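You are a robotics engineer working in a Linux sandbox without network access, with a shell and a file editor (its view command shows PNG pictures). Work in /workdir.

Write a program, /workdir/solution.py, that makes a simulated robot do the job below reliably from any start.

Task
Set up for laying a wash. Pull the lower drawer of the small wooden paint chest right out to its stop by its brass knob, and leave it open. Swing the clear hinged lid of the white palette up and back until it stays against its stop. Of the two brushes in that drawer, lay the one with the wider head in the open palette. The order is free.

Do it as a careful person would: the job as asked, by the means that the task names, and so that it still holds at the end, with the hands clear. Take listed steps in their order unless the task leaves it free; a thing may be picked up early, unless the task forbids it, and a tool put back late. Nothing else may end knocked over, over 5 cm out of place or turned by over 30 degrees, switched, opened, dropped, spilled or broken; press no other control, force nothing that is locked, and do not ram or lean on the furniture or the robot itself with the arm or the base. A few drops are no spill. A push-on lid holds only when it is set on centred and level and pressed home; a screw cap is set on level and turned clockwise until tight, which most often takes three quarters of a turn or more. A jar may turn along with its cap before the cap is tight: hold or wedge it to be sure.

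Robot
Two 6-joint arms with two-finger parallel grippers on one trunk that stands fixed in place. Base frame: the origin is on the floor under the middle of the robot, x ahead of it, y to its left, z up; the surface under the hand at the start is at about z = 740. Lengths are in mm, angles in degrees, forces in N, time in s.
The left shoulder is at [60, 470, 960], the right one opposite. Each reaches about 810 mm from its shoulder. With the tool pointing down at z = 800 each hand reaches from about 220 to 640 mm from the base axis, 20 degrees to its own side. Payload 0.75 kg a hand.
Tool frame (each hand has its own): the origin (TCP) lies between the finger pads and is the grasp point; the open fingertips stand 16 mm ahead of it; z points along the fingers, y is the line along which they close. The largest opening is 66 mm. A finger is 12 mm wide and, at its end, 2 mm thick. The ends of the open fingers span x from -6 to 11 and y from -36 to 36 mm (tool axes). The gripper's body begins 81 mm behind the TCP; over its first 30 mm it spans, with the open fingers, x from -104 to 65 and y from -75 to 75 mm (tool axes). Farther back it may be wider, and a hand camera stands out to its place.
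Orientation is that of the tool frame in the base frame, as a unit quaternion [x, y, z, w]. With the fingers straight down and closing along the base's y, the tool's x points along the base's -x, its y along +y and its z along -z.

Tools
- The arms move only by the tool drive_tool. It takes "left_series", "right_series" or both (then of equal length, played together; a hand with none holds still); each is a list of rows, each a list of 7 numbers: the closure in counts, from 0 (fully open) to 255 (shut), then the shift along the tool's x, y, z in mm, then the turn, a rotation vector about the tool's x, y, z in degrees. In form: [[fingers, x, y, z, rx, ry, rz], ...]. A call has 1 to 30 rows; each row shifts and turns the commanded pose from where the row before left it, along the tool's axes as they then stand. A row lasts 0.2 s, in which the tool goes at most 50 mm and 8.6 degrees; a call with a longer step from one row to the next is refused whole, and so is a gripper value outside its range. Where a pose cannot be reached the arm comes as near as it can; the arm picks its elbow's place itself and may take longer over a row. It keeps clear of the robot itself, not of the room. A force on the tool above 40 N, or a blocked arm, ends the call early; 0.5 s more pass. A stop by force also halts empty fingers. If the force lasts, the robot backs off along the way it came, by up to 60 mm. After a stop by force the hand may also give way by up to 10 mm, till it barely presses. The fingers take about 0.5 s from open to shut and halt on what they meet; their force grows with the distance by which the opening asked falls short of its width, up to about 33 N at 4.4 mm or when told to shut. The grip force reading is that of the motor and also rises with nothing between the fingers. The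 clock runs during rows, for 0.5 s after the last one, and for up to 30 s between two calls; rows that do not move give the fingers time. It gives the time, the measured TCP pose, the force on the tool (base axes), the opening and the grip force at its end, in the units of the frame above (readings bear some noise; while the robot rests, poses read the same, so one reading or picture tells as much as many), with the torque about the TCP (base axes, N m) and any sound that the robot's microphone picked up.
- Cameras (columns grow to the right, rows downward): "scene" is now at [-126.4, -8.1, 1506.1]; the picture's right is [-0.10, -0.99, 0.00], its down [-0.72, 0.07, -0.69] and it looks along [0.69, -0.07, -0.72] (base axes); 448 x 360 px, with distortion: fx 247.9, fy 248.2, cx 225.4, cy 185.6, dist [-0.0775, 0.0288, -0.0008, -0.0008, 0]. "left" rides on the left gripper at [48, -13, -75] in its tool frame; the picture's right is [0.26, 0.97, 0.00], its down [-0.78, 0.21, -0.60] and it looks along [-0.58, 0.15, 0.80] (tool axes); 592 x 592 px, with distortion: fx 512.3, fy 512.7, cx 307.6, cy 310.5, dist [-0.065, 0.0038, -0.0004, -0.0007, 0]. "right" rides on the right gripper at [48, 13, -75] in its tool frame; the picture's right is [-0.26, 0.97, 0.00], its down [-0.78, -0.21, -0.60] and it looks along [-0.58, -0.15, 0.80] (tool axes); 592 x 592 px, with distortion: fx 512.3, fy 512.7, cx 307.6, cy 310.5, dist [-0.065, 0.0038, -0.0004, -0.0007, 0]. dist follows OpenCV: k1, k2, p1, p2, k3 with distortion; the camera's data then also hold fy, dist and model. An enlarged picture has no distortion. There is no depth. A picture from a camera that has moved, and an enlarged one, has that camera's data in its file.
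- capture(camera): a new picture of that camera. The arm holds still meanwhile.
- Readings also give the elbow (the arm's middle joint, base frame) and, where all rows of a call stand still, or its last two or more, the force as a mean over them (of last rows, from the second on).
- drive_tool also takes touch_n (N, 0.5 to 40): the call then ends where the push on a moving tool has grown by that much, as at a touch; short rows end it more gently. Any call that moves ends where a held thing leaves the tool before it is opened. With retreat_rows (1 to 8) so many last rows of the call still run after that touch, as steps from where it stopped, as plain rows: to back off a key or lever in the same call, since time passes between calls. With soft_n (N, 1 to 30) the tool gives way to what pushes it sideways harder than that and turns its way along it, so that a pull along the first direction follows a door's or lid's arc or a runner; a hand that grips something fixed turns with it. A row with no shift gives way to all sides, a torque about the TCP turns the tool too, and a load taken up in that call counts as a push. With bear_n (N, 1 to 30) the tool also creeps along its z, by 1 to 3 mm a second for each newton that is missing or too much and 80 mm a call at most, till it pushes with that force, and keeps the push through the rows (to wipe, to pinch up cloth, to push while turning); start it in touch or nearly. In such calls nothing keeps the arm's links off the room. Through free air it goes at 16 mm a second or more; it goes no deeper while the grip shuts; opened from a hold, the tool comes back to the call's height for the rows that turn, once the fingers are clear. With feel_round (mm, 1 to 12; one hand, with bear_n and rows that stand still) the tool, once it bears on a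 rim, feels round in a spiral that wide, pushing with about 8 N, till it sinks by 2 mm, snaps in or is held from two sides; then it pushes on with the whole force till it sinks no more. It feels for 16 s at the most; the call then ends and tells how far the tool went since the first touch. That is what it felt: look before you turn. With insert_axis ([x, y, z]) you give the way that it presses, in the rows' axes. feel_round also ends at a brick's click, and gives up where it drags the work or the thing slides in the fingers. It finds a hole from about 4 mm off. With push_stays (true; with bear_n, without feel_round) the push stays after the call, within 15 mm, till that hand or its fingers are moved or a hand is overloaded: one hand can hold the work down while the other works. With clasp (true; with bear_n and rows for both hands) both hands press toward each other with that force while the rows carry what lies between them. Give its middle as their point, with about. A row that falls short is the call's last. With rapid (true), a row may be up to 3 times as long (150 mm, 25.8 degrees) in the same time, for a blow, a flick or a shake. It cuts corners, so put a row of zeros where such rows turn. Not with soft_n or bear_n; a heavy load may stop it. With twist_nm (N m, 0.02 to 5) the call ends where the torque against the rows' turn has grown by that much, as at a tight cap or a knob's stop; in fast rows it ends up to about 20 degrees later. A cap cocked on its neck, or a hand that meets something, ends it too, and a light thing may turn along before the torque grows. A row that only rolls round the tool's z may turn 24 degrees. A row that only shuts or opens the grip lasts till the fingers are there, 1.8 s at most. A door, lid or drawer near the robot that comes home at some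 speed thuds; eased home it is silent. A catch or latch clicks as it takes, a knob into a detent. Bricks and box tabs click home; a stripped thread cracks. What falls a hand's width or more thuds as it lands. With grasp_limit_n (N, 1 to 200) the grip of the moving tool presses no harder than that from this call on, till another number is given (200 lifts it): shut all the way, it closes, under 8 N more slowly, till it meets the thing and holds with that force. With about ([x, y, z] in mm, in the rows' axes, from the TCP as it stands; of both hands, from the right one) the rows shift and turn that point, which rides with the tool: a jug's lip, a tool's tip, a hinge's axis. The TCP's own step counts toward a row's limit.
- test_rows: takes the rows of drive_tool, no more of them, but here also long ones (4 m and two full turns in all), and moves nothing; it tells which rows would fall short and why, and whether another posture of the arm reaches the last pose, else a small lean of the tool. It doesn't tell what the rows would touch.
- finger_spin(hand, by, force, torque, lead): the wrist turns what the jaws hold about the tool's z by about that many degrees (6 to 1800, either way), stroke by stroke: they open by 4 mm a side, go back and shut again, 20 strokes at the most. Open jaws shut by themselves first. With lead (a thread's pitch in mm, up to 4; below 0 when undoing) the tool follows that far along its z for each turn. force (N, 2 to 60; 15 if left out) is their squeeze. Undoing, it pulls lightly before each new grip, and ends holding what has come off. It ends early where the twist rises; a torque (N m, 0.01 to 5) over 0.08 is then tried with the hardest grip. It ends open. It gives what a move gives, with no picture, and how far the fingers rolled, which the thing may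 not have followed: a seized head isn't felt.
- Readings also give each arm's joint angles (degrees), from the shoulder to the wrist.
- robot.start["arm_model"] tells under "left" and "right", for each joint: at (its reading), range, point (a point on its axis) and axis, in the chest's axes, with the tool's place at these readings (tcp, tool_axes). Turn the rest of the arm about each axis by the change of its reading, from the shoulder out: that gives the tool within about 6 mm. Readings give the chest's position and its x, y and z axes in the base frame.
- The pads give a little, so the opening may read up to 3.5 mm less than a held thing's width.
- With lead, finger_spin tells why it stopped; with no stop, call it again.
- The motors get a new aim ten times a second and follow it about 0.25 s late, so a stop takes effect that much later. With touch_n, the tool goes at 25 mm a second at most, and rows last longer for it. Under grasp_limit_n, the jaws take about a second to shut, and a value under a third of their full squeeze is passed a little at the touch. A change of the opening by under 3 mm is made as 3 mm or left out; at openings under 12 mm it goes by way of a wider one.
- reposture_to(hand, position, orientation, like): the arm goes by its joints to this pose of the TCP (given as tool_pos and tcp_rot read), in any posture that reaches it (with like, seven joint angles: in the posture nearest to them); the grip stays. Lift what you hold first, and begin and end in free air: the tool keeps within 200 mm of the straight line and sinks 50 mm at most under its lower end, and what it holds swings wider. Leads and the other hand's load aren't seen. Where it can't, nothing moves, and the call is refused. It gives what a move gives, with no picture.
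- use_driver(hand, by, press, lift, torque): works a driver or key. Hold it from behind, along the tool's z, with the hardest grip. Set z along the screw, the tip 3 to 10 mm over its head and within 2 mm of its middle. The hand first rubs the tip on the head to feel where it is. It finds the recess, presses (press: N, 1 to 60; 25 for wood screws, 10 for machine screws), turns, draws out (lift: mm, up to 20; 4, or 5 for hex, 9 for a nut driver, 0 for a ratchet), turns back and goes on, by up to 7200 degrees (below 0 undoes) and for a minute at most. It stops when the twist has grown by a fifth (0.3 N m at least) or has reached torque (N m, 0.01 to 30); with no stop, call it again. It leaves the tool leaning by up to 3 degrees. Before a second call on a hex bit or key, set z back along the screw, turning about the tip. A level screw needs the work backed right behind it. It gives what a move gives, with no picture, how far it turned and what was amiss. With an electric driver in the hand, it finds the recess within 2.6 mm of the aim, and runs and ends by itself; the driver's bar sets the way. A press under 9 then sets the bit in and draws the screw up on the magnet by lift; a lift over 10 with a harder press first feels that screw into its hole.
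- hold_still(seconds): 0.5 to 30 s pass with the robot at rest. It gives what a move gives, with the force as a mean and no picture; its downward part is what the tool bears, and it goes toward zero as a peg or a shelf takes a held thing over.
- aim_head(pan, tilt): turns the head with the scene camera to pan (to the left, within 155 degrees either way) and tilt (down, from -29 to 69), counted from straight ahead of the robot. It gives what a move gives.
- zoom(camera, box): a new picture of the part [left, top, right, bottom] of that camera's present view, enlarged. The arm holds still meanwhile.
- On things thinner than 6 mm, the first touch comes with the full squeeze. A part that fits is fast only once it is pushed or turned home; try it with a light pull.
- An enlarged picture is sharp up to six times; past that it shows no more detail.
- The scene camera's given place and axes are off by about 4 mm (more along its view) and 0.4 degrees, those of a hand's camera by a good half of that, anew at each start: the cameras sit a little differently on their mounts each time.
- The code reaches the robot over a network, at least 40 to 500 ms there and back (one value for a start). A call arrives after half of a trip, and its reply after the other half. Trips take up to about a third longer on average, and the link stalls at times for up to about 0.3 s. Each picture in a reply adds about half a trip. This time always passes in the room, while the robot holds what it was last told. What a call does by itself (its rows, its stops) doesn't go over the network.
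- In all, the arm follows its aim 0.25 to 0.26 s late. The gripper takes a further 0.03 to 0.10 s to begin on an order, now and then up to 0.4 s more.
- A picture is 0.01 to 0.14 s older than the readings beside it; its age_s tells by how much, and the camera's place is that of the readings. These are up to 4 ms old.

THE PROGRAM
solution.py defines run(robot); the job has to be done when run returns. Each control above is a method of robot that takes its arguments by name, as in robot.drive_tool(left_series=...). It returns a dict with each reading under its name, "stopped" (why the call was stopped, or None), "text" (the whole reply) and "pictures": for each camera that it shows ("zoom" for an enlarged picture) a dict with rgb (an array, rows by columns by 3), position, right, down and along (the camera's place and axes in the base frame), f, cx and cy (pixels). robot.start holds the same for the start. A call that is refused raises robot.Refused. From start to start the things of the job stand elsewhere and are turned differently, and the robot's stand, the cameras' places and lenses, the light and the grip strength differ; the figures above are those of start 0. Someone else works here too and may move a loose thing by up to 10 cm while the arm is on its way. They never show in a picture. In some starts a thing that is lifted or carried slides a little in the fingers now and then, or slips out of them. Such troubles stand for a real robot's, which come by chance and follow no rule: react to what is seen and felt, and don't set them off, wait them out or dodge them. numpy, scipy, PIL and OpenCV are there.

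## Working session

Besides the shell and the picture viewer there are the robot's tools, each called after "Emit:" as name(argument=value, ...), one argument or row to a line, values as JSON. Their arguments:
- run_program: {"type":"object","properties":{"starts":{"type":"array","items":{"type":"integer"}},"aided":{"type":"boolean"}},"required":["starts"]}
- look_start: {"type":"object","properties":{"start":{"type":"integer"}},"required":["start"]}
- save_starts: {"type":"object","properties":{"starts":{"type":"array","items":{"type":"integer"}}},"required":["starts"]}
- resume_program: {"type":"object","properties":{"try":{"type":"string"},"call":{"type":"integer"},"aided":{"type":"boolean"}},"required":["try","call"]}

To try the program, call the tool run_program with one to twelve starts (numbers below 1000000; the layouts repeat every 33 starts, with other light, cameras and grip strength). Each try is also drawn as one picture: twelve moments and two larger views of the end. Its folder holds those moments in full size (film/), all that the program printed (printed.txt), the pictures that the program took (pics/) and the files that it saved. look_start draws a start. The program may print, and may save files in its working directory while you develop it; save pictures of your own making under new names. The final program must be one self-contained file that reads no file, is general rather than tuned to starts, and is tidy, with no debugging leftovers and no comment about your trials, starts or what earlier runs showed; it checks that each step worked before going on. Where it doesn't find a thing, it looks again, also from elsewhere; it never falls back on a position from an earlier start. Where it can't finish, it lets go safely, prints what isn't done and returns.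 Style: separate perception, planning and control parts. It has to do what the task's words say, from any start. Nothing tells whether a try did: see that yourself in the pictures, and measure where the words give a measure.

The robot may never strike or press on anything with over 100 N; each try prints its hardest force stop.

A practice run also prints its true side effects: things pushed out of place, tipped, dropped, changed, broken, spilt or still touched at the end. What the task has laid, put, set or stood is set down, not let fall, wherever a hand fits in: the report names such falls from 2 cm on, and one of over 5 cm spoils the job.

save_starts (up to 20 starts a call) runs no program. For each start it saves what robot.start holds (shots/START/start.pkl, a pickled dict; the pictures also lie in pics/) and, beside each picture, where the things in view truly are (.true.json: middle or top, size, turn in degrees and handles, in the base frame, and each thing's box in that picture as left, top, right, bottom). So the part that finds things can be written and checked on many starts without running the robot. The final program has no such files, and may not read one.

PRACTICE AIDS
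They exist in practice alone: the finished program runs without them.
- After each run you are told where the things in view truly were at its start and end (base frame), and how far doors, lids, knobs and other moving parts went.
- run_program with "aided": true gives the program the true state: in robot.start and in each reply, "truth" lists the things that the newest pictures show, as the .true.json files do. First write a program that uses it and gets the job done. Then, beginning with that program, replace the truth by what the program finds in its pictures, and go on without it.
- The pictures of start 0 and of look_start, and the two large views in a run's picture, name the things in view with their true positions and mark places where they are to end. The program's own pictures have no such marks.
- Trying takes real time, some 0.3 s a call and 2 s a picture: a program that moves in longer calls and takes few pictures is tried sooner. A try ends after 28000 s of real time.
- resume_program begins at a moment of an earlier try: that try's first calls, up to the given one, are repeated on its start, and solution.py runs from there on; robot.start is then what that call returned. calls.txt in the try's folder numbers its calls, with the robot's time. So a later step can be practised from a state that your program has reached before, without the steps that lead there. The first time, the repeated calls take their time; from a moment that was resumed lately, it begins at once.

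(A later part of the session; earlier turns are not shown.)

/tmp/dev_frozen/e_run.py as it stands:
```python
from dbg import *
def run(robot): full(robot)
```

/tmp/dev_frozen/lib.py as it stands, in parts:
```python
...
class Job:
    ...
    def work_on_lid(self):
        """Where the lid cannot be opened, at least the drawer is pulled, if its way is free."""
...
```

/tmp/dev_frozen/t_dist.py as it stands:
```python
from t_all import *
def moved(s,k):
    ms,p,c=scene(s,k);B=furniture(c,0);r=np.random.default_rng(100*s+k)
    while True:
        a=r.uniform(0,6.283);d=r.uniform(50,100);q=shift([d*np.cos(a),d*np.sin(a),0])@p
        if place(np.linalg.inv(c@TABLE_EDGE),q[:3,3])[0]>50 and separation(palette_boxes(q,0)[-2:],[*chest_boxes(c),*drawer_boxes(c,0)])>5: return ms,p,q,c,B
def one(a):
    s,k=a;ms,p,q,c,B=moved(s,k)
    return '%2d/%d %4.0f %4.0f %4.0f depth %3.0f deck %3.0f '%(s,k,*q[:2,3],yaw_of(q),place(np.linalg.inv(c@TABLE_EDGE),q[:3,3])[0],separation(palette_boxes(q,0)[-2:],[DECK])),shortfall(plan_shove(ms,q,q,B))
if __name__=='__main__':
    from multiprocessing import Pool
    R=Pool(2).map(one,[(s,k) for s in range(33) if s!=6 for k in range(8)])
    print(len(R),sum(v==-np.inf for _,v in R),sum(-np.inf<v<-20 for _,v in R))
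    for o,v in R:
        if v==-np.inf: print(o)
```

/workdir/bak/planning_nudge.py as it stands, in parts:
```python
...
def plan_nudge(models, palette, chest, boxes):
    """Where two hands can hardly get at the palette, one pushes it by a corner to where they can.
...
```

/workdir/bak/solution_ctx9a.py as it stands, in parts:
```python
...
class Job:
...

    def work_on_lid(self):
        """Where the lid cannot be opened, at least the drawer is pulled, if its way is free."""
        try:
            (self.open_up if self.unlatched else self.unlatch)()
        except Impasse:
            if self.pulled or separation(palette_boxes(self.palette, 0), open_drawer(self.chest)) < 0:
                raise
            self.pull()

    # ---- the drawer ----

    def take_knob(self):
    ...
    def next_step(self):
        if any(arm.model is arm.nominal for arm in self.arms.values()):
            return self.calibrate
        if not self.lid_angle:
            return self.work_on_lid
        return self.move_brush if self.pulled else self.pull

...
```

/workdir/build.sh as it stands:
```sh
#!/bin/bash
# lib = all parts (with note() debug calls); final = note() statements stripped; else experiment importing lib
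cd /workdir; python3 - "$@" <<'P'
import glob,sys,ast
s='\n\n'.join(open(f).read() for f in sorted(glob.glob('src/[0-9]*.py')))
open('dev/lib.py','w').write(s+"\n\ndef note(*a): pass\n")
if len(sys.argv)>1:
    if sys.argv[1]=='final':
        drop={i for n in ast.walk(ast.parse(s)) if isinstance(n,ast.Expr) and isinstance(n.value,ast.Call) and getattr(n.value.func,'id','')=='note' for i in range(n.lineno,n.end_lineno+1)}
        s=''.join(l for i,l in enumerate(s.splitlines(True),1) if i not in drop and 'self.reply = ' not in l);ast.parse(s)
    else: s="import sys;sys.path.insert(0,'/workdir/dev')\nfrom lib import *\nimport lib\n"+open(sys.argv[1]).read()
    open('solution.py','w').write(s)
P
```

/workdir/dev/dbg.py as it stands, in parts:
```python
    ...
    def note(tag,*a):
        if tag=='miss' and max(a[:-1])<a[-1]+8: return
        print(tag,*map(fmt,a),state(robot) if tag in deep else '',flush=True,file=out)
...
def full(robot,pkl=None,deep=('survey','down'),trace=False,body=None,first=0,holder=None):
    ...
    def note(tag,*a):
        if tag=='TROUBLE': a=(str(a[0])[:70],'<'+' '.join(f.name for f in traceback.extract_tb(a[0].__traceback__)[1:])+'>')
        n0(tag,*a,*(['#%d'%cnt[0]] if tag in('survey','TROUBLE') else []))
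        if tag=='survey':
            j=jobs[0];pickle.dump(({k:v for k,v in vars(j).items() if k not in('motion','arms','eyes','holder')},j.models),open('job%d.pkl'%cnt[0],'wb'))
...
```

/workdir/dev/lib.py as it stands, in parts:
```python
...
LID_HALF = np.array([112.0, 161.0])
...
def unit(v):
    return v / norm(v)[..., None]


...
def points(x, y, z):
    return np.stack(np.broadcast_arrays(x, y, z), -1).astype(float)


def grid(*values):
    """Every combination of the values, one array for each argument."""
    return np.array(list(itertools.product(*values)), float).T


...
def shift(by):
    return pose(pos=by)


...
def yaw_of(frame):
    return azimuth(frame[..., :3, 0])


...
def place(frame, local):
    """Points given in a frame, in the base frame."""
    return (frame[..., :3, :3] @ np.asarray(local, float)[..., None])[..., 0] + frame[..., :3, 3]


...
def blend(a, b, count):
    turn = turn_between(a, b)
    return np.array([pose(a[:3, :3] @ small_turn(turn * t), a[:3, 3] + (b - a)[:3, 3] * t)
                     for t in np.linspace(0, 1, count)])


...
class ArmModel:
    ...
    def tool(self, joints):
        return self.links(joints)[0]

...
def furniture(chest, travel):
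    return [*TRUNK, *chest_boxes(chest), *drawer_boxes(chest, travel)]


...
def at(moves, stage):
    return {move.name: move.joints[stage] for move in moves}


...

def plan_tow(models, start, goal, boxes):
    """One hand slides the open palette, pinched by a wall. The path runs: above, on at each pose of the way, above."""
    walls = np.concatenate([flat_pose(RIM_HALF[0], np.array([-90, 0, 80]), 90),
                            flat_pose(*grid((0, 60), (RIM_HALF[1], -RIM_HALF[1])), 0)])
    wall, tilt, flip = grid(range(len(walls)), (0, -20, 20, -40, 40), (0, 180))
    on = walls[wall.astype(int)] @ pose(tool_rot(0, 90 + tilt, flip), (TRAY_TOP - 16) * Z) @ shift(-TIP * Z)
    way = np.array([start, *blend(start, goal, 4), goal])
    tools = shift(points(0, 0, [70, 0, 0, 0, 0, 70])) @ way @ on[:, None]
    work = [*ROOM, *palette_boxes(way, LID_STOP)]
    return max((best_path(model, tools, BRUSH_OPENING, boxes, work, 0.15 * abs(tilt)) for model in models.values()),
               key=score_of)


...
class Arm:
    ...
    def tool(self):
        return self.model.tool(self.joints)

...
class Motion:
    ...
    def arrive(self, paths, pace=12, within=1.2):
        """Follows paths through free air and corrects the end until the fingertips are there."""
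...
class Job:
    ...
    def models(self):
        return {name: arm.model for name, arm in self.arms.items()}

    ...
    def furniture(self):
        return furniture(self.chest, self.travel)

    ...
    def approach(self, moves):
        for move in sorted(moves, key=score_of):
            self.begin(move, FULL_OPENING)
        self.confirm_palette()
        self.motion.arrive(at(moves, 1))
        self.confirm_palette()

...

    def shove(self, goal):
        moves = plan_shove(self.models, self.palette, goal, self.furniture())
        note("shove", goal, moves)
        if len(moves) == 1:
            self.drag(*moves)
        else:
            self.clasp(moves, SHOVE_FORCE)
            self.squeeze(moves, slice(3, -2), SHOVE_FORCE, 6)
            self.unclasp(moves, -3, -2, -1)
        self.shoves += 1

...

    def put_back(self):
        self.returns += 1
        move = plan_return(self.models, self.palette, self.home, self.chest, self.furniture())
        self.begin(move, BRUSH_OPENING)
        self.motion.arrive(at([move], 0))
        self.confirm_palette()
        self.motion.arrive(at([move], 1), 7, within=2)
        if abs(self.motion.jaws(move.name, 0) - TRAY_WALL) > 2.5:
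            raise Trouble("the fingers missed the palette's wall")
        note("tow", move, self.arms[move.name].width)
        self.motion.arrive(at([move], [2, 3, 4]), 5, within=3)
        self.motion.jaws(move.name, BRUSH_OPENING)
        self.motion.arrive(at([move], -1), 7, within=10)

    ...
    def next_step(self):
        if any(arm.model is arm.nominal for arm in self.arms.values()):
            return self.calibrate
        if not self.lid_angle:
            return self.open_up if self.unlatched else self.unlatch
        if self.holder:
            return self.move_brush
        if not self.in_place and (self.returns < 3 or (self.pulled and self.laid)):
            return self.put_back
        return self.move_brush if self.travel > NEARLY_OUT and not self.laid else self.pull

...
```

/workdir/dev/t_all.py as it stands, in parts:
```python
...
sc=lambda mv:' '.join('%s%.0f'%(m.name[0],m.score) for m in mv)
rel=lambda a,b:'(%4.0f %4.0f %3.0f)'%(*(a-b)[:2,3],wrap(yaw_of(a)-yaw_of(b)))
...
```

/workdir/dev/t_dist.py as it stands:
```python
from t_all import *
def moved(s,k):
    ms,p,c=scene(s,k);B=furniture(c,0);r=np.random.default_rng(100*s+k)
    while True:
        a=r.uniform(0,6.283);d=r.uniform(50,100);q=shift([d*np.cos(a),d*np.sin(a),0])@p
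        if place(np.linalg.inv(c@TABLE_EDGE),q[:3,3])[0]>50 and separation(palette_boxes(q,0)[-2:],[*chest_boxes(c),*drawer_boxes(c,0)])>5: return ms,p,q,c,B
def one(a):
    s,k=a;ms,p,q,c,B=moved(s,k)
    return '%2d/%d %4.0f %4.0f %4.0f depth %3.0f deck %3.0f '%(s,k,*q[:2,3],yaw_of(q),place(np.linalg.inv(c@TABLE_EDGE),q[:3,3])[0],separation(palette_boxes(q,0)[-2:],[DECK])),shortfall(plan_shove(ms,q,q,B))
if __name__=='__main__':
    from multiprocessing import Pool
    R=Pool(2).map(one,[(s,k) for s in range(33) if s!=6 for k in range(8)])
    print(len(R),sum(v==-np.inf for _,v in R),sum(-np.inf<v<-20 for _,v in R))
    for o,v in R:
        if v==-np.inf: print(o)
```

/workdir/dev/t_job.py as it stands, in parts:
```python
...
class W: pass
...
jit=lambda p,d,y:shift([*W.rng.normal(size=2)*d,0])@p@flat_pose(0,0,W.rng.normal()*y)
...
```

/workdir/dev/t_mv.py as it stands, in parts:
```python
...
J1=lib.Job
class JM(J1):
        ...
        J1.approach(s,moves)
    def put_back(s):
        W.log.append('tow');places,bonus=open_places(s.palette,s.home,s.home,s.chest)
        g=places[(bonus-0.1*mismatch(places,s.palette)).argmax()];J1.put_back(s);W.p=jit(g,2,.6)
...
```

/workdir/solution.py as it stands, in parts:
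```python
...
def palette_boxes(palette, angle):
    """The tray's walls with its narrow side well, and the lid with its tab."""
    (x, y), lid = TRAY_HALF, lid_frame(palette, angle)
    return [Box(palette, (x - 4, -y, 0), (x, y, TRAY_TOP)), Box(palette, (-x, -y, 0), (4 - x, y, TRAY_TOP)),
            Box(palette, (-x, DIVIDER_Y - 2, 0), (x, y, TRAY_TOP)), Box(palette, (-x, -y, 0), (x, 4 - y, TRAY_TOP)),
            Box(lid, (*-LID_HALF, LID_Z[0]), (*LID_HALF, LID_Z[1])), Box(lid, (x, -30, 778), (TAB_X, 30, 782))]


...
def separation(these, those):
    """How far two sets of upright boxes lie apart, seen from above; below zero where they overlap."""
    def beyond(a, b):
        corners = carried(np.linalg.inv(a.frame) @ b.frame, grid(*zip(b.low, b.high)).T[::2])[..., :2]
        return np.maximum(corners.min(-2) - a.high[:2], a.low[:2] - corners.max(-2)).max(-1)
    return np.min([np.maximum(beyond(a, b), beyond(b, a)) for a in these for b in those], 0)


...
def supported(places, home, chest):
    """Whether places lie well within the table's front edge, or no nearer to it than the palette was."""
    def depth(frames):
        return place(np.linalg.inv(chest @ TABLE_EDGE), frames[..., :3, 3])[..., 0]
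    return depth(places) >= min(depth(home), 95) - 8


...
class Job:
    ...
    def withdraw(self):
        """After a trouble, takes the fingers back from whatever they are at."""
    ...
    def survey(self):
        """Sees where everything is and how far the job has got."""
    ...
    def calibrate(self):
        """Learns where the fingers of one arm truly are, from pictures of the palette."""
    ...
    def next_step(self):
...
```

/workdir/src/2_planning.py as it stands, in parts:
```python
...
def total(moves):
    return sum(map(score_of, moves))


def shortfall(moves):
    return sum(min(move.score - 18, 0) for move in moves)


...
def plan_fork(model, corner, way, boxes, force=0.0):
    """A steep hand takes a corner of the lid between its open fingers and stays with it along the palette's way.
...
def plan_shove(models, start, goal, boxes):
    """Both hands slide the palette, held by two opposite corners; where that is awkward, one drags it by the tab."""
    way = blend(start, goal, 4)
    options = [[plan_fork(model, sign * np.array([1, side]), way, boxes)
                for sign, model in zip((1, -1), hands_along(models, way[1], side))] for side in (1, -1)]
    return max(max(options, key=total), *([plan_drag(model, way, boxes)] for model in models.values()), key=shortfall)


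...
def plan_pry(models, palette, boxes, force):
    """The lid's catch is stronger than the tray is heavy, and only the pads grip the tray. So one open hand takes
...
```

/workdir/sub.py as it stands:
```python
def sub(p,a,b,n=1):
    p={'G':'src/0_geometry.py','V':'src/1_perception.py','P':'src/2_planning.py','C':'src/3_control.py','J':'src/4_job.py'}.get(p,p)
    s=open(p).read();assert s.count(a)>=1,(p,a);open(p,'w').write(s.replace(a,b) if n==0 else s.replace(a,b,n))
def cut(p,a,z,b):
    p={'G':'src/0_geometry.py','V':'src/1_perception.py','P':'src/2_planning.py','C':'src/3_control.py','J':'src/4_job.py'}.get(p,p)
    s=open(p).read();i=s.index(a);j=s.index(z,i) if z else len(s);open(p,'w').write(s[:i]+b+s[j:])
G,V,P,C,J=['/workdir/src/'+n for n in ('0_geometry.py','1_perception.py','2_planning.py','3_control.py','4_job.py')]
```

```bash
cd /workdir; cp /tmp/P0.py src/2_planning.py; ./build.sh; cd dev; cat > t_nu2.py <<'E'
from t_dist import *
def nudge(models, palette, home, boxes):
    moves = []
    for corner in grid((1, -1), (1, -1)).T:
        inward = palette[:3, :3] @ -unit(points(*(corner * LID_HALF), 0))
        gain = inward @ (home - palette)[:3, 3]
        g=shift(gain * inward) @ palette
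        moves += [(plan_fork(model, corner, blend(palette, g, 4), boxes),g) for model in models.values() if gain > 15]
    return max(moves, key=lambda m:m[0].score)
def one(a):
    s,k=a;ms,p,q,c,B=moved(s,k)
    v=shortfall(plan_shove(ms,q,q,B))
    if v>-np.inf: return None
    o='%2d/%d %4.0f %4.0f %4.0f pry %s'%(s,k,*q[:2,3],yaw_of(q),sc(plan_pry(ms,q,B,20)))
    for i in range(2):
        try: m,q=nudge(ms,q,p,B)
        except ValueError: break
        o+=' | nudge '+sc([m])
        if m.score==-np.inf: break
        mv=plan_shove(ms,q,q,B);o+=' '+rel(q,p)+sc(mv)
        if total(mv)>-np.inf: o+=' OK';break
    return o
if __name__=='__main__':
    from multiprocessing import Pool
    R=Pool(2).map(one,[(s,k) for s in range(33) if s not in(6,8) for k in range(40)])
    print(len(R),sum(r is not None for r in R));print('\n'.join(r for r in R if r))
E
time python3 t_nu2.py
```

```text
1240 27
 3/10  293  165 -113 pry r21 l-inf | nudge l-inf
 4/4  313   89 -179 pry r-inf l23 | nudge l23 ( -48   32   0)r-inf l23 | nudge l-inf
 4/9  310   83 -178 pry r-inf l23 | nudge l23 ( -46   30   0)r-inf l23 | nudge l-inf
 4/12  317  -48 -178 pry r-inf l23 | nudge r23 ( -49  -36   0)r-inf l23 | nudge l-inf
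 5/19  318  210  -65 pry r-inf l-inf | nudge l-17 ( -52   30   0)r1 l23 OK
11/0  535  259  -87 pry r-inf l21 | nudge l14 ( -20   26   0)r19 l17 OK
11/3  529  286  -87 pry r-inf l21 | nudge l21 (  42   67   0)r-inf l22 | nudge l4 ( -17   22   0)r19 l17 OK
11/11  567  138  -87 pry r-inf l23 | nudge l-inf
11/13  554  192  -87 pry r-inf l23 | nudge l-inf
11/14  561  280  -88 pry r-inf l21 | nudge l-6 ( -20   26   0)r19 l17 OK
11/15  519  284  -87 pry r-inf l21 | nudge l21 (  39   63   0)r-inf l21 | nudge l7 ( -16   21   0)r19 l17 OK
11/16  577  161  -88 pry r-inf l23 | nudge l-inf
11/20  478  287  -87 pry r-inf l21 | nudge l21 (  29   47   0)r-inf l21 | nudge l12 ( -12   15   0)r19 l17 OK
11/21  564  262  -87 pry r-inf l21 | nudge l-13 (  -7    8   0)r19 l17 OK
11/22  577  200  -87 pry r-inf l23 | nudge l-inf
11/24  545  267  -87 pry r-inf l21 | nudge l9 ( -20   26   0)r19 l17 OK
11/25  570  196  -87 pry r-inf l23 | nudge l-inf
11/26  519  285  -87 pry r-inf l21 | nudge l21 (  43   69   0)r-inf l21 | nudge l-1 ( -17   22   0)r19 l17 OK
11/27  554  130  -87 pry r-inf l23 | nudge l-inf
11/28  567  163  -87 pry r-inf l23 | nudge l-inf
11/30  519  276  -87 pry r-inf l21 | nudge l21 (  34   54   0)r-inf l22 | nudge l12 ( -14   18   0)r18 l17 OK
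11/37  554  275  -87 pry r-inf l23 | nudge l-13 ( -17   22   0)r19 l16 OK
21/10  286   -1   13 pry l21 r-inf | nudge l-inf
21/35  272   -2   12 pry l21 r-inf | nudge l-inf
30/7  316  110    3 pry l-inf r-inf | nudge l-inf
30/30  309   68    3 pry l-inf r-inf | nudge l-inf
31/3  556  243  -61 pry r-inf l23 | nudge l20 ( -33   16   0)r24 l20 OK
real	2m23.789s
user	4m33.953s
sys	0m8.026s
```

```bash
cd /workdir; python3 - <<'E'
from sub import *
sub(P,'''def plan_tow(''','''def plan_nudges(models, palette, home, boxes):
    """The ways for one hand to push a corner of the palette along its diagonal and toward its place."""
    moves = []
    for corner in grid((1, -1), (1, -1)).T:
        inward = palette[:3, :3] @ -unit(points(*(corner * LID_HALF), 0))
        gain = inward @ (home - palette)[:3, 3]
        way = blend(palette, shift(gain * inward) @ palette, 4)
        moves += [plan_fork(model, corner, way, boxes) for model in models.values() if gain > 15]
    return [move for move in moves if move.score > -np.inf]


def plan_tow(''')
sub(J,'''    def put_back(self):''','''    def work_on_lid(self):
        """A palette that has got to where it can neither be opened nor held is first nudged back."""
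        try:
            (self.open_up if self.unlatched else self.unlatch)()
        except Impasse:
            nudges = plan_nudges(self.models, self.palette, self.home, self.furniture())
            if not nudges:
                raise
            self.nudge(max(nudges, key=score_of))

    def put_back(self):''')
sub(J,'''    def shove(self, goal):''','''    def nudge(self, move):
        note("nudge", move)
        self.approach([move])
        self.motion.arrive(at([move], slice(2, -2)), 5, within=5)
        self.motion.arrive(at([move], [-2, -1]), 6, within=10)

    def shove(self, goal):''')
sub(J,'''            return self.open_up if self.unlatched else self.unlatch
''','''            return self.work_on_lid
''')
E
cat dev/e_run.py; cat dev/e_tow.py; cat dev/dbg.py
```

```text
from dbg import *
pt=lib.plan_transit;cnt=[0]
def pt2(*a):
    try: return pt(*a)
    except Trouble: cnt[0]+=1;pickle.dump(a,open('transit%d.pkl'%cnt[0],'wb'));raise
lib.plan_transit=pt2
def run(robot): full(robot)
from dbg import *
ns=Job.next_step;S={}
def n2(j):
    # once the lid is open, pretend that home lies elsewhere, then give the true home back
    if j.lid_angle and 'home' not in S:
        S['home']=j.home
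        c=places_around(j.home,110,10,[-40,40]);c=c[apart(c,j.home)[0]>90]
        ok=np.minimum(room_to_open(c,j.chest),30)-1000*~supported(c,j.home,j.chest)-.01*apart(c,shift([430,60,0]))[0]
        j.home=c[ok.argmax()];lib.note('FAKE',j.home)
    elif S.get('home') is not None and j.returns: j.home=S['home'];S['home']=None;j.returns=0
    return ns(j)
Job.next_step=n2
def run(robot): full(robot,deep=('survey','tow'))
from lib import *
np.set_printoptions(suppress=True,precision=1,linewidth=200)
def truth(robot,cam='scene'): return {t['name']:t for t in robot.capture(camera=cam)['truth']}
def pal(robot,cam='scene'):
    t=truth(robot,cam);p=t.get('palette',{});return '%s y%s t%s lid %s'%([int(v) for v in p.get('centre',[])],p.get('yaw'),p.get('tilt'),t.get('palette lid',{}).get('now'))
def setup(robot):
    j=Job(robot);j.park();j.eyes.turn(5,52);j.palette=j.find_palette();j.chest=j.find_chest()
    print('cal',[round(j.calibrate(n),2) for n in SIDES]);j.palette=j.find_palette()
    return j
import pickle
def save(j,name='state'): pickle.dump((j.models,j.palette,j.chest,j.lid_angle,j.travel,getattr(j,'home',None)),open(name+'.pkl','wb'))
def restore(robot,f):
    if 'scene' not in robot.start.get('pictures',{}): robot.start['pictures']=robot.capture(camera='scene')['pictures']
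    if 'left_tool_pos' not in robot.start: robot.start.update({k:v for k,v in robot.hold_still(seconds=.5).items() if k!='pictures'})
    j=Job(robot);ms,j.palette,j.chest,j.lid_angle,j.travel,j.home=pickle.load(open('/workdir/'+f,'rb'))
    for n in ms: j.arms[n].model=ms[n]
    return j
import lib
def fmt(a):
    if isinstance(a,Move): return '%s%.0f'%(a.name[0],a.score)
    if isinstance(a,np.ndarray) and a.shape==(4,4): return '<%.0f %.0f y%.1f>'%(*a[:2,3],yaw_of(a))
    if isinstance(a,(list,tuple,np.ndarray)) and np.ndim(a if isinstance(a,np.ndarray) else [0])>0: return '['+' '.join(map(fmt,a))+']'
    if isinstance(a,(float,np.floating,np.ndarray)): return '%.2f'%a if abs(a)<1 else '%.1f'%a
    return str(a)
def state(robot):
    r=robot.capture(camera='scene');t={x['name']:x for x in r.get('truth',[])};p=t.get('palette',{})
    return 'T[%s y%s t%s lid %s dr %s]'%(' '.join('%.0f'%v for v in p.get('centre',[])),p.get('yaw'),p.get('tilt'),t.get('palette lid',{}).get('now'),t.get('lower paint drawer',{}).get('now'))
def notes(robot,deep=(),out=None):
    def note(tag,*a):
        if tag=='miss' and max(a[:-1])<a[-1]+8: return
        print(tag,*map(fmt,a),state(robot) if tag in deep else '',flush=True,file=out)
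    lib.note=note;return note
import traceback
def full(robot,pkl=None,deep=('survey','down'),trace=False,body=None,first=0,holder=None):
    out=open('notes.txt','w');jobs=[];cnt=[first]
    if pkl:
        if 'scene' not in robot.start.get('pictures',{}): robot.start['pictures']=robot.capture(camera='scene')['pictures']
        if 'left_tool_pos' not in robot.start: robot.start.update({k:v for k,v in robot.hold_still(seconds=.5).items() if k!='pictures'})
    init=Job.__init__
    def i2(self,r):
        init(self,r);jobs.append(self)
        if pkl:
            d,ms=pickle.load(open('/workdir/runs/'+pkl,'rb'));vars(self).update(d)
            for n in ms:
                if ms[n].offsets.any(): self.arms[n].model=ms[n]
            if holder: self.holder=self.arms[holder];self.holder.opening=0
    Job.__init__=i2
    class R:
        def __getattr__(s,k):
            v=getattr(robot,k)
            if k in('start','Refused'): return v
            cnt[0]+=1;return v
    n0=notes(R(),(*deep,'f') if 'truth' in robot.start else (),out)
    def note(tag,*a):
        if tag=='TROUBLE': a=(str(a[0])[:70],'<'+' '.join(f.name for f in traceback.extract_tb(a[0].__traceback__)[1:])+'>')
        n0(tag,*a,*(['#%d'%cnt[0]] if tag in('survey','TROUBLE') else []))
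        if tag=='survey':
            j=jobs[0];pickle.dump(({k:v for k,v in vars(j).items() if k not in('motion','arms','eyes','holder')},j.models),open('job%d.pkl'%cnt[0],'wb'))
    lib.note=note
    if trace:
        f0=Motion.follow
        def f1(m,paths,pace,push=None):
            try: f0(m,paths,pace,push)
            finally: note('f',*[x for n,p in paths.items() for x in (n[0],np.round(m.miss(n,np.atleast_2d(p)[-1])).astype(int).tolist(),'q',np.round(m.arms[n].joints).astype(int).tolist(),'F',np.round(m.reply[n+'_contact_force']).astype(int).tolist())],[f.name+str(f.lineno) for f in traceback.extract_stack() if f.filename.endswith('lib.py') and f.name not in('run','arrive')][-2:])
        Motion.follow=f1
    if body: body(Job(R()),note)
    else: lib.run(R())
```

```bash
cd /workdir; cat > dev/e_nudge.py <<'E'
from dbg import *
def body(j,note):
    j.survey()
    while j.next_step()==j.calibrate:
        try: j.calibrate()
        except Trouble as x: note('TROUBLE',x);j.survey()
    r=np.random.default_rng(int(j.palette[0,3]))
    for k in range(4):
        try:
            if k%2==0:
                for _ in range(30):
                    c=r.choice([1,-1],2);h=j.palette@shift(55*unit(points(*(c*LID_HALF),0)))
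                    if supported(h,j.home,j.chest) and separation(palette_boxes(h,0)[-2:],j.furniture())>10 and plan_nudges(j.models,j.palette,h,j.furniture()): break
            else: h=j.home
            n=plan_nudges(j.models,j.palette,h,j.furniture());note('from',j.palette,'to',h,n)
            if n: j.nudge(max(n,key=score_of))
        except Trouble as x: note('TROUBLE',x);j.withdraw()
        j.survey()
def run(robot): full(robot,body=body)
E
./build.sh dev/e_nudge.py
```

```text
(no output)
```

Emit:
run_program(
  starts=[209,11,31,5,4,20],
  aided=true,
)

```text
start 209: the program ran to its end; ended at 416 s after 152 calls; force stops 0; side effects: lower drawer was not taken as far as it goes; picture: runs/088_start209/film.png
truly, at the start (base frame, mm): lower paint drawer middle [834.0, -241.0, 769.0], slid to 0.0 (shut 0.0, open 155.0); palette lid middle [508.0, 198.0, 784.0], turned to -0.0 degrees (shut 0.0, open 109.0); palette middle [508.0, 201.0, 756.0], turned -87.0 degrees
truly, at the end (base frame, mm): lower paint drawer middle [834.0, -241.0, 769.0], slid to 0.0 (shut 0.0, open 155.0); palette lid middle [514.0, 202.0, 784.0], turned to -0.0 degrees (shut 0.0, open 109.0); palette middle [514.0, 205.0, 756.0], turned -89.0 degrees
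truly, parts that move: lower paint drawer slides from 0 (shut) to 155 (open) mm: 0 at the start, 0 to 0 on the way, 0 at the end; palette lid turns from 0 (shut) to 109 (open) degrees: -0 at the start, -0 to -0 on the way, -0 at the end; upper paint drawer slides from 0 (shut) to 155 (open) mm: 0 at the start, 0 to 0 on the way, 0 at the end

start 11: the program ran to its end; ended at 445 s after 154 calls; force stops 0; side effects: lower drawer was not taken as far as it goes; picture: runs/088_start11/film.png
truly, at the start (base frame, mm): lower paint drawer middle [834.0, -241.0, 769.0], slid to 0.0 (shut 0.0, open 155.0); palette lid middle [508.0, 198.0, 784.0], turned to -0.0 degrees (shut 0.0, open 109.0); palette middle [508.0, 201.0, 756.0], turned -87.0 degrees
truly, at the end (base frame, mm): lower paint drawer middle [834.0, -241.0, 769.0], slid to 0.0 (shut 0.0, open 155.0); palette lid middle [517.0, 201.0, 784.0], turned to -0.0 degrees (shut 0.0, open 109.0); palette middle [517.0, 204.0, 756.0], turned -89.0 degrees
truly, parts that move: lower paint drawer slides from 0 (shut) to 155 (open) mm: 0 at the start, 0 to 0 on the way, 0 at the end; palette lid turns from 0 (shut) to 109 (open) degrees: -0 at the start, -0 to -0 on the way, -0 at the end; upper paint drawer slides from 0 (shut) to 155 (open) mm: 0 at the start, 0 to 0 on the way, 0 at the end

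start 31: the program ran to its end; ended at 420 s after 154 calls; force stops 0; side effects: palette was pushed out of place; lower drawer was not taken as far as it goes; picture: runs/088_start31/film.png
truly, at the start (base frame, mm): lower paint drawer middle [834.0, -241.0, 769.0], slid to 0.0 (shut 0.0, open 155.0); palette lid middle [556.0, 156.0, 784.0], turned to -0.0 degrees (shut 0.0, open 109.0); palette middle [555.0, 159.0, 756.0], turned -62.0 degrees
truly, at the end (base frame, mm): lower paint drawer middle [834.0, -241.0, 769.0], slid to 0.0 (shut 0.0, open 155.0); palette lid middle [536.0, 54.0, 784.0], turned to -0.0 degrees (shut 0.0, open 109.0); palette middle [535.0, 57.0, 756.0], turned -64.0 degrees
truly, parts that move: lower paint drawer slides from 0 (shut) to 155 (open) mm: 0 at the start, 0 to 0 on the way, 0 at the end; palette lid turns from 0 (shut) to 109 (open) degrees: -0 at the start, -0 to -0 on the way, -0 at the end; upper paint drawer slides from 0 (shut) to 155 (open) mm: 0 at the start, 0 to 0 on the way, 0 at the end

start 5: the program ran to its end; ended at 421 s after 151 calls; force stops 0; side effects: lower drawer was not taken as far as it goes; picture: runs/088_start5/film.png
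truly, at the start (base frame, mm): lower paint drawer middle [684.0, -241.0, 769.0], slid to 0.0 (shut 0.0, open 155.0); palette lid middle [397.0, 212.0, 784.0], turned to -0.0 degrees (shut 0.0, open 109.0); palette middle [396.0, 215.0, 756.0], turned -65.0 degrees
truly, at the end (base frame, mm): lower paint drawer middle [684.0, -241.0, 769.0], slid to 0.0 (shut 0.0, open 155.0); palette lid middle [391.0, 216.0, 784.0], turned to -0.0 degrees (shut 0.0, open 109.0); palette middle [390.0, 218.0, 756.0], turned -66.0 degrees; pencil middle [590.0, 640.0, 744.0], turned -172.0 degrees
truly, parts that move: lower paint drawer slides from 0 (shut) to 155 (open) mm: 0 at the start, 0 to 0 on the way, 0 at the end; palette lid turns from 0 (shut) to 109 (open) degrees: -0 at the start, -0 to -0 on the way, -0 at the end; upper paint drawer slides from 0 (shut) to 155 (open) mm: 0 at the start, 0 to 0 on the way, 0 at the end

start 4: the program ran to its end; ended at 403 s after 147 calls; force stops 0; side effects: lower drawer was not taken as far as it goes; picture: runs/088_start4/film.png
truly, at the start (base frame, mm): lower paint drawer middle [784.0, -291.0, 769.0], slid to 0.0 (shut 0.0, open 155.0); palette lid middle [336.0, 19.0, 784.0], turned to -0.0 degrees (shut 0.0, open 109.0); palette middle [339.0, 19.0, 756.0], turned -178.0 degrees
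truly, at the end (base frame, mm): lower paint drawer middle [784.0, -291.0, 769.0], slid to 0.0 (shut 0.0, open 155.0); palette lid middle [329.0, 19.0, 784.0], turned to -0.0 degrees (shut 0.0, open 109.0); palette middle [332.0, 19.0, 756.0], turned -177.0 degrees
truly, parts that move: lower paint drawer slides from 0 (shut) to 155 (open) mm: 0 at the start, 0 to 0 on the way, 0 at the end; palette lid turns from 0 (shut) to 109 (open) degrees: -0 at the start, -0 to -0 on the way, -0 at the end; upper paint drawer slides from 0 (shut) to 155 (open) mm: 0 at the start, 0 to 0 on the way, 0 at the end

start 20: the program ran to its end; ended at 577 s after 197 calls; force stops 0; side effects: palette was pushed out of place; lower drawer was not taken as far as it goes; picture: runs/088_start20/film.png
truly, at the start (base frame, mm): lower paint drawer middle [834.0, -241.0, 769.0], slid to 0.0 (shut 0.0, open 155.0); palette lid middle [451.0, 180.0, 784.0], turned to -0.0 degrees (shut 0.0, open 109.0); palette middle [448.0, 180.0, 756.0], turned -2.0 degrees
truly, at the end (base frame, mm): lower paint drawer middle [834.0, -241.0, 769.0], slid to 0.0 (shut 0.0, open 155.0); palette lid middle [534.0, 116.0, 784.0], turned to -0.0 degrees (shut 0.0, open 109.0); palette middle [531.0, 116.0, 756.0], turned -1.0 degrees
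truly, parts that move: lower paint drawer slides from 0 (shut) to 155 (open) mm: 0 at the start, 0 to 0 on the way, 0 at the end; palette lid turns from 0 (shut) to 109 (open) degrees: -0 at the start, -0 to -0 on the way, -0 at the end; upper paint drawer slides from 0 (shut) to 155 (open) mm: 0 at the start, 0 to 0 on the way, 0 at the end
```

```bash
cd /workdir; for r in runs/088_*; do echo $r; grep -E "^(from|nudge|survey|TROUBLE|miss)" $r/notes.txt | cut -c1-170; done
```

```text
runs/088_start11
survey <512 212 y-86.5> <727 -241 y4.4> 0 -1.0 #15 T[508 201 756 y-87.0 t0 lid -0.0 dr 0.0]
from <512 212 y-86.5> to <465 240 y-86.5> [l16] 
nudge l16 
survey <497 203 y-87.5> <727 -241 y4.4> 0 -1.0 #93 T[494 192 756 y-88.0 t0 lid -0.0 dr 0.0]
from <497 203 y-87.5> to <512 212 y-86.5> [l23 r18] 
nudge l23 
survey <511 213 y-87.6> <727 -241 y4.4> 0 -1.0 #112 T[508 202 756 y-88.0 t0 lid -0.0 dr 0.0]
from <511 213 y-87.6> to <555 246 y-87.6> [l23 l21] 
nudge l23 
survey <555 246 y-88.5> <726 -241 y4.4> 0 -1.0 #131 T[551 235 756 y-89.0 t0 lid -0.0 dr 0.0]
from <555 246 y-88.5> to <512 212 y-86.5> [l2] 
nudge l2 
survey <520 215 y-89.1> <727 -241 y4.4> 0 -1.0 #153 T[517 204 756 y-89.0 t0 lid -0.0 dr 0.0]
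runs/088_start20
survey <443 182 y-2.6> <713 -247 y4.2> 0 -1.0 #15 T[448 180 756 y-2.0 t0 lid -0.0 dr 0.0]
TROUBLE the palette does not lie as it did <calibrate confirm_palette> #80 
survey <466 110 y-2.5> <713 -247 y4.2> 0 -1.0 #86 T[472 107 756 y-2.0 t0 lid -0.0 dr 0.0]
from <466 110 y-2.5> to <495 63 y-2.5> [l20 l23] 
nudge l23 
survey <491 67 y-3.4> <713 -247 y4.2> 0 -1.0 #132 T[497 65 756 y-3.0 t0 lid -0.0 dr 0.0]
from <491 67 y-3.4> to <443 182 y-2.7> [l10 r25] 
nudge r25 
survey <523 115 y-2.6> <713 -247 y4.2> 0 -1.0 #154 T[529 113 756 y-2.0 t0 lid -0.0 dr 0.0]
from <523 115 y-2.6> to <556 158 y-2.6> [l15 r23] 
nudge r23 
survey <551 157 y-2.1> <713 -247 y4.2> 0 -1.0 #174 T[557 155 756 y-2.0 t0 lid -0.0 dr 0.0]
from <551 157 y-2.1> to <443 182 y-2.7> [l9] 
nudge l9 
survey <525 118 y-1.1> <713 -247 y4.2> 0 -1.0 #196 T[531 116 756 y-1.0 t0 lid -0.0 dr 0.0]
runs/088_start209
survey <504 200 y-86.5> <719 -246 y4.6> 0 -2.0 #15 T[508 201 756 y-87.0 t0 lid -0.0 dr 0.0]
from <504 200 y-86.5> to <551 171 y-86.5> [l23 r18 l21] 
nudge l23 
survey <519 213 y-86.9> <719 -247 y4.6> 0 -1.0 #94 T[524 214 756 y-87.0 t0 lid -0.0 dr 0.0]
from <519 213 y-86.9> to <504 200 y-86.5> [l14] 
nudge l14 
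survey <509 206 y-87.3> <719 -247 y4.6> 0 -1.0 #112 T[513 207 756 y-88.0 t0 lid -0.0 dr 0.0]
from <509 206 y-87.3> to <552 240 y-87.3> [l23 l21] 
nudge l23 
survey <554 240 y-88.4> <719 -247 y4.6> 0 -1.0 #133 T[558 241 756 y-89.0 t0 lid -0.0 dr 0.0]
from <554 240 y-88.4> to <504 200 y-86.5> [l-5] 
nudge l-5 
survey <510 204 y-88.5> <719 -247 y4.6> 0 -1.0 #151 T[514 205 756 y-89.0 t0 lid -0.0 dr 0.0]
runs/088_start31
survey <561 165 y-62.1> <728 -245 y4.3> 0 -1.0 #15 T[555 159 756 y-62.0 t0 lid -0.0 dr 0.0]
from <561 165 y-62.1> to <536 116 y-62.1> [l19] 
nudge l19 
survey <534 116 y-63.4> <728 -245 y4.3> 0 -1.0 #92 T[529 110 756 y-63.0 t0 lid -0.0 dr 0.0]
from <534 116 y-63.4> to <561 165 y-62.1> [l4 r22 l23] 
nudge l23 
survey <549 114 y-62.9> <728 -245 y4.3> 0 -2.0 #111 T[543 108 756 y-63.0 t0 lid -0.0 dr 0.0]
from <549 114 y-62.9> to <523 65 y-62.9> [l19] 
nudge l19 
survey <522 65 y-64.6> <728 -245 y4.3> 0 -1.0 #132 T[517 60 756 y-65.0 t0 lid -0.0 dr 0.0]
from <522 65 y-64.6> to <561 165 y-62.1> [r22 l23 r17] 
nudge l23 
survey <539 62 y-64.1> <728 -245 y4.3> 0 -2.0 #153 T[535 57 756 y-64.0 t0 lid -0.0 dr 0.0]
runs/088_start4
survey <337 19 y-178.3> <670 -298 y4.6> 0 -2.0 #16 T[339 19 756 y-178.0 t0 lid -0.0 dr 0.0]
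from <337 19 y-178.3> to <370 -25 y-178.3> [l-11 l23] 
nudge l23 
survey <328 4 y-177.9> <670 -298 y4.6> 0 -3.0 #88 T[330 4 756 y-178.0 t0 lid -0.0 dr 0.0]
from <328 4 y-177.9> to <337 19 y-178.3> [r-10] 
nudge r-10 
survey <333 19 y-177.7> <672 -299 y4.6> 0 0.00 #106 T[335 19 756 y-178.0 t0 lid -0.0 dr 0.0]
from <333 19 y-177.7> to <367 -24 y-177.7> [l-16 l23] 
nudge l23 
survey <326 4 y-177.4> <670 -299 y4.6> 0 -1.0 #126 T[328 4 756 y-177.0 t0 lid -0.0 dr 0.0]
from <326 4 y-177.4> to <337 19 y-178.3> [r-11] 
nudge r-11 
survey <330 19 y-177.3> <671 -299 y4.6> 0 -2.0 #146 T[332 19 756 y-177.0 t0 lid -0.0 dr 0.0]
runs/088_start5
survey <391 214 y-64.5> <572 -248 y5.2> 0 -1.0 #15 T[396 215 756 y-65.0 t0 lid -0.0 dr 0.0]
from <391 214 y-64.5> to <445 205 y-64.5> [l24 r25] 
nudge r25 
survey <398 227 y-65.0> <572 -248 y5.2> 0 -1.0 #93 T[403 229 756 y-65.0 t0 lid -0.0 dr 0.0]
from <398 227 y-65.0> to <391 213 y-64.5> [l23] 
nudge l23 
survey <388 216 y-65.2> <573 -248 y5.2> 0 1.0 #113 T[393 217 756 y-65.0 t0 lid -0.0 dr 0.0]
from <388 216 y-65.2> to <442 206 y-65.2> [l24 r23] 
nudge l24 
survey <397 232 y-65.8> <572 -248 y5.2> 0 0.00 #132 T[403 234 756 y-66.0 t0 lid -0.0 dr 0.0]
from <397 232 y-65.8> to <391 213 y-64.5> [l23] 
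nudge l23 
survey <385 217 y-66.0> <572 -248 y5.2> 0 0.00 #150 T[390 218 756 y-66.0 t0 lid -0.0 dr 0.0]
```

```bash
cd /workdir; python3 - <<'E'
from sub import *
cut(P,'def plan_nudges(','def plan_tow(','''def plan_nudge(models, palette, home, boxes):
    """One hand pushes a corner of the palette along its diagonal and toward its place; None where none can."""
    moves = []
    for corner, model in itertools.product(grid((1, -1), (1, -1)).T, models.values()):
        inward = palette[:3, :3] @ -unit(points(*(corner * LID_HALF), 0))
        gain = inward @ (home - palette)[:3, 3]
        move = plan_fork(model, corner, blend(palette, shift(gain * inward) @ palette, 4), boxes)
        if gain > 15 and move.score > -np.inf:
            moves.append(move._replace(score=move.score + gain))
    return max(moves, key=score_of, default=None)


''')
sub(J,'''            nudges = plan_nudges(self.models, self.palette, self.home, self.furniture())
            if not nudges:
                raise
            self.nudge(max(nudges, key=score_of))
''','''            move = plan_nudge(self.models, self.palette, self.home, self.furniture())
            if move is None:
                raise
            self.nudge(move)
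''')
E
./build.sh; cd dev; python3 - <<'E'
import re
s=open('t_mv.py').read()
s=s.replace("    def put_back(s):","""    def nudge(s,m):
        W.log.append('nudge');J1.nudge(s,m);t=s.models[m.name].tool(m.joints);W.p=jit(shift((t[-3]-t[2])[:3,3]*[.9,.9,0])@W.p,2,1)
    def put_back(s):""")
open('t_mv.py','w').write(s)
E
K=10 timeout 560 python3 t_mv.py 11 | cut -c1-230
```

```text
11/0 (  83   31   0) b-59,29,-93 shove MOVED(  83   31   0)->597,232,-87 TROUBLE[the hands cannot get at the palette's corners <unlatch plan_pry_place>] Not done: the lid is not open; the drawer is not at its stop; the wide brush 
11/1 ( -27    5  16) b-59,58,-90 pry MOVED( -55   58   0)->454,263,-87 shove pry shove swing pull over Done. 37s transit0.2
11/2 (   9  -30   0) b-67,43,-91 pry MOVED(  -0  -65   0)->503,134,-87 pry shove swing pull over Done. 23s transit0.3
11/3 (  68   49   0) b-60,29,-87 pry MOVED(  68   49   0)->585,249,-87 TROUBLE[the hands cannot get at the palette's corners <unlatch plan_pry_place>] Not done: the lid is not open; the drawer is not at its stop; the wide brush is
11/4 ( -25   15  14) b-69,-17,-90 pry MOVED(  15   93   0)->523,296,-87 nudge shove shove pry pry pry swing pull over Done. 45s transit0.2
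11/5 ( -35   -8   8) b-62,34,-87 shove MOVED( -60  -14   0)->442,183,-87 shove shove pry pry pry swing pull over Done. 34s transit0.5
11/6 (  88  -40   0) b-51,67,-89 pry MOVED(  88  -40   0)->596,167,-87 TROUBLE[the hands cannot get at the palette's corners <unlatch plan_pry_place>] Not done: the lid is not open; the drawer is not at its stop; the wide brush is
11/7 (   7   -0  -1) b-56,29,-86 pry MOVED(  55   39   0)->563,240,-86 nudge pry pry swing pull over Done. 25s transit0.6
11/8 (  -1  -31  22) b-70,29,-88 pry MOVED(   2  -57   0)->507,149,-86 pry pry shove pry shove swing pull over Done. 36s transit0.3
11/9 (  77   -4   0) b-60,29,-94 pry MOVED(  77   -4   0)->585,197,-87 TROUBLE[the hands cannot get at the palette's corners <unlatch plan_pry_place>] Not done: the lid is not open; the drawer is not at its stop; the wide brush is
```

```bash
cd /workdir; pkill -f t_mv.py; ./build.sh final; awk 'length>120' solution.py | wc -l; grep -c "note(" solution.py; python3 -c "import solution"; mkdir -p bak/ctx10a; cp src/*.py bak/ctx10a/; cp solution.py bak/solution_ctx10a.py; diff bak/solution_ctx9c.py solution.py
```

```text
0
0
886a887,898
> def plan_nudge(models, palette, home, boxes):
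>     """One hand pushes a corner of the palette along its diagonal and toward its place; None where none can."""
>     moves = []
>     for corner, model in itertools.product(grid((1, -1), (1, -1)).T, models.values()):
>         inward = palette[:3, :3] @ -unit(points(*(corner * LID_HALF), 0))
>         gain = inward @ (home - palette)[:3, 3]
>         move = plan_fork(model, corner, blend(palette, shift(gain * inward) @ palette, 4), boxes)
>         if gain > 15 and move.score > -np.inf:
>             moves.append(move._replace(score=move.score + gain))
>     return max(moves, key=score_of, default=None)
> 
> 
1161,1164c1173,1176
< def rate_grips(model, brushes, grips, boxes):
<     """A score for each place of the brush with each grip."""
<     score = rate_paths(model, descents(brushes[:, None] @ grips), BRUSH_OPENING, boxes, ROOM)[1]
<     return score.reshape(2, len(brushes), len(grips)).max(0) - abs(grips[:, :2, 2]) @ [2, 4]
---
> def rate_grips(model, brush, grips, boxes):
>     """A score for each grip on a brush that lies there."""
>     score = rate_paths(model, descents(brush @ grips), BRUSH_OPENING, boxes, ROOM)[1]
>     return score.reshape(2, -1).max(0) - abs(grips[:, :2, 2]) @ [2, 4]
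1183,1184c1195
<     places, cost = tray_places(palette, boxes)
<     return (rate_grips(model, places, grips, boxes) - cost[:, None]).max(0)
---
>     return np.max([rate_grips(model, spot, grips, boxes) - cost for spot, cost in zip(*tray_places(palette, boxes))], 0)
1194c1205
<             score = rate_grips(model, brush[None], grips, boxes)[0]
---
>             score = rate_grips(model, brush, grips, boxes)
1660a1672,1676
>     def nudge(self, move):
>         self.approach([move])
>         self.motion.arrive(at([move], slice(2, -2)), 5, within=5)
>         self.motion.arrive(at([move], [-2, -1]), 6, within=10)
> 
1745a1762,1771
>     def work_on_lid(self):
>         """A palette that has got to where it can neither be opened nor held is first nudged back."""
>         try:
>             (self.open_up if self.unlatched else self.unlatch)()
>         except Impasse:
>             move = plan_nudge(self.models, self.palette, self.home, self.furniture())
>             if move is None:
>                 raise
>             self.nudge(move)
> 
1894c1920
<             return self.open_up if self.unlatched else self.unlatch
---
>             return self.work_on_lid
```

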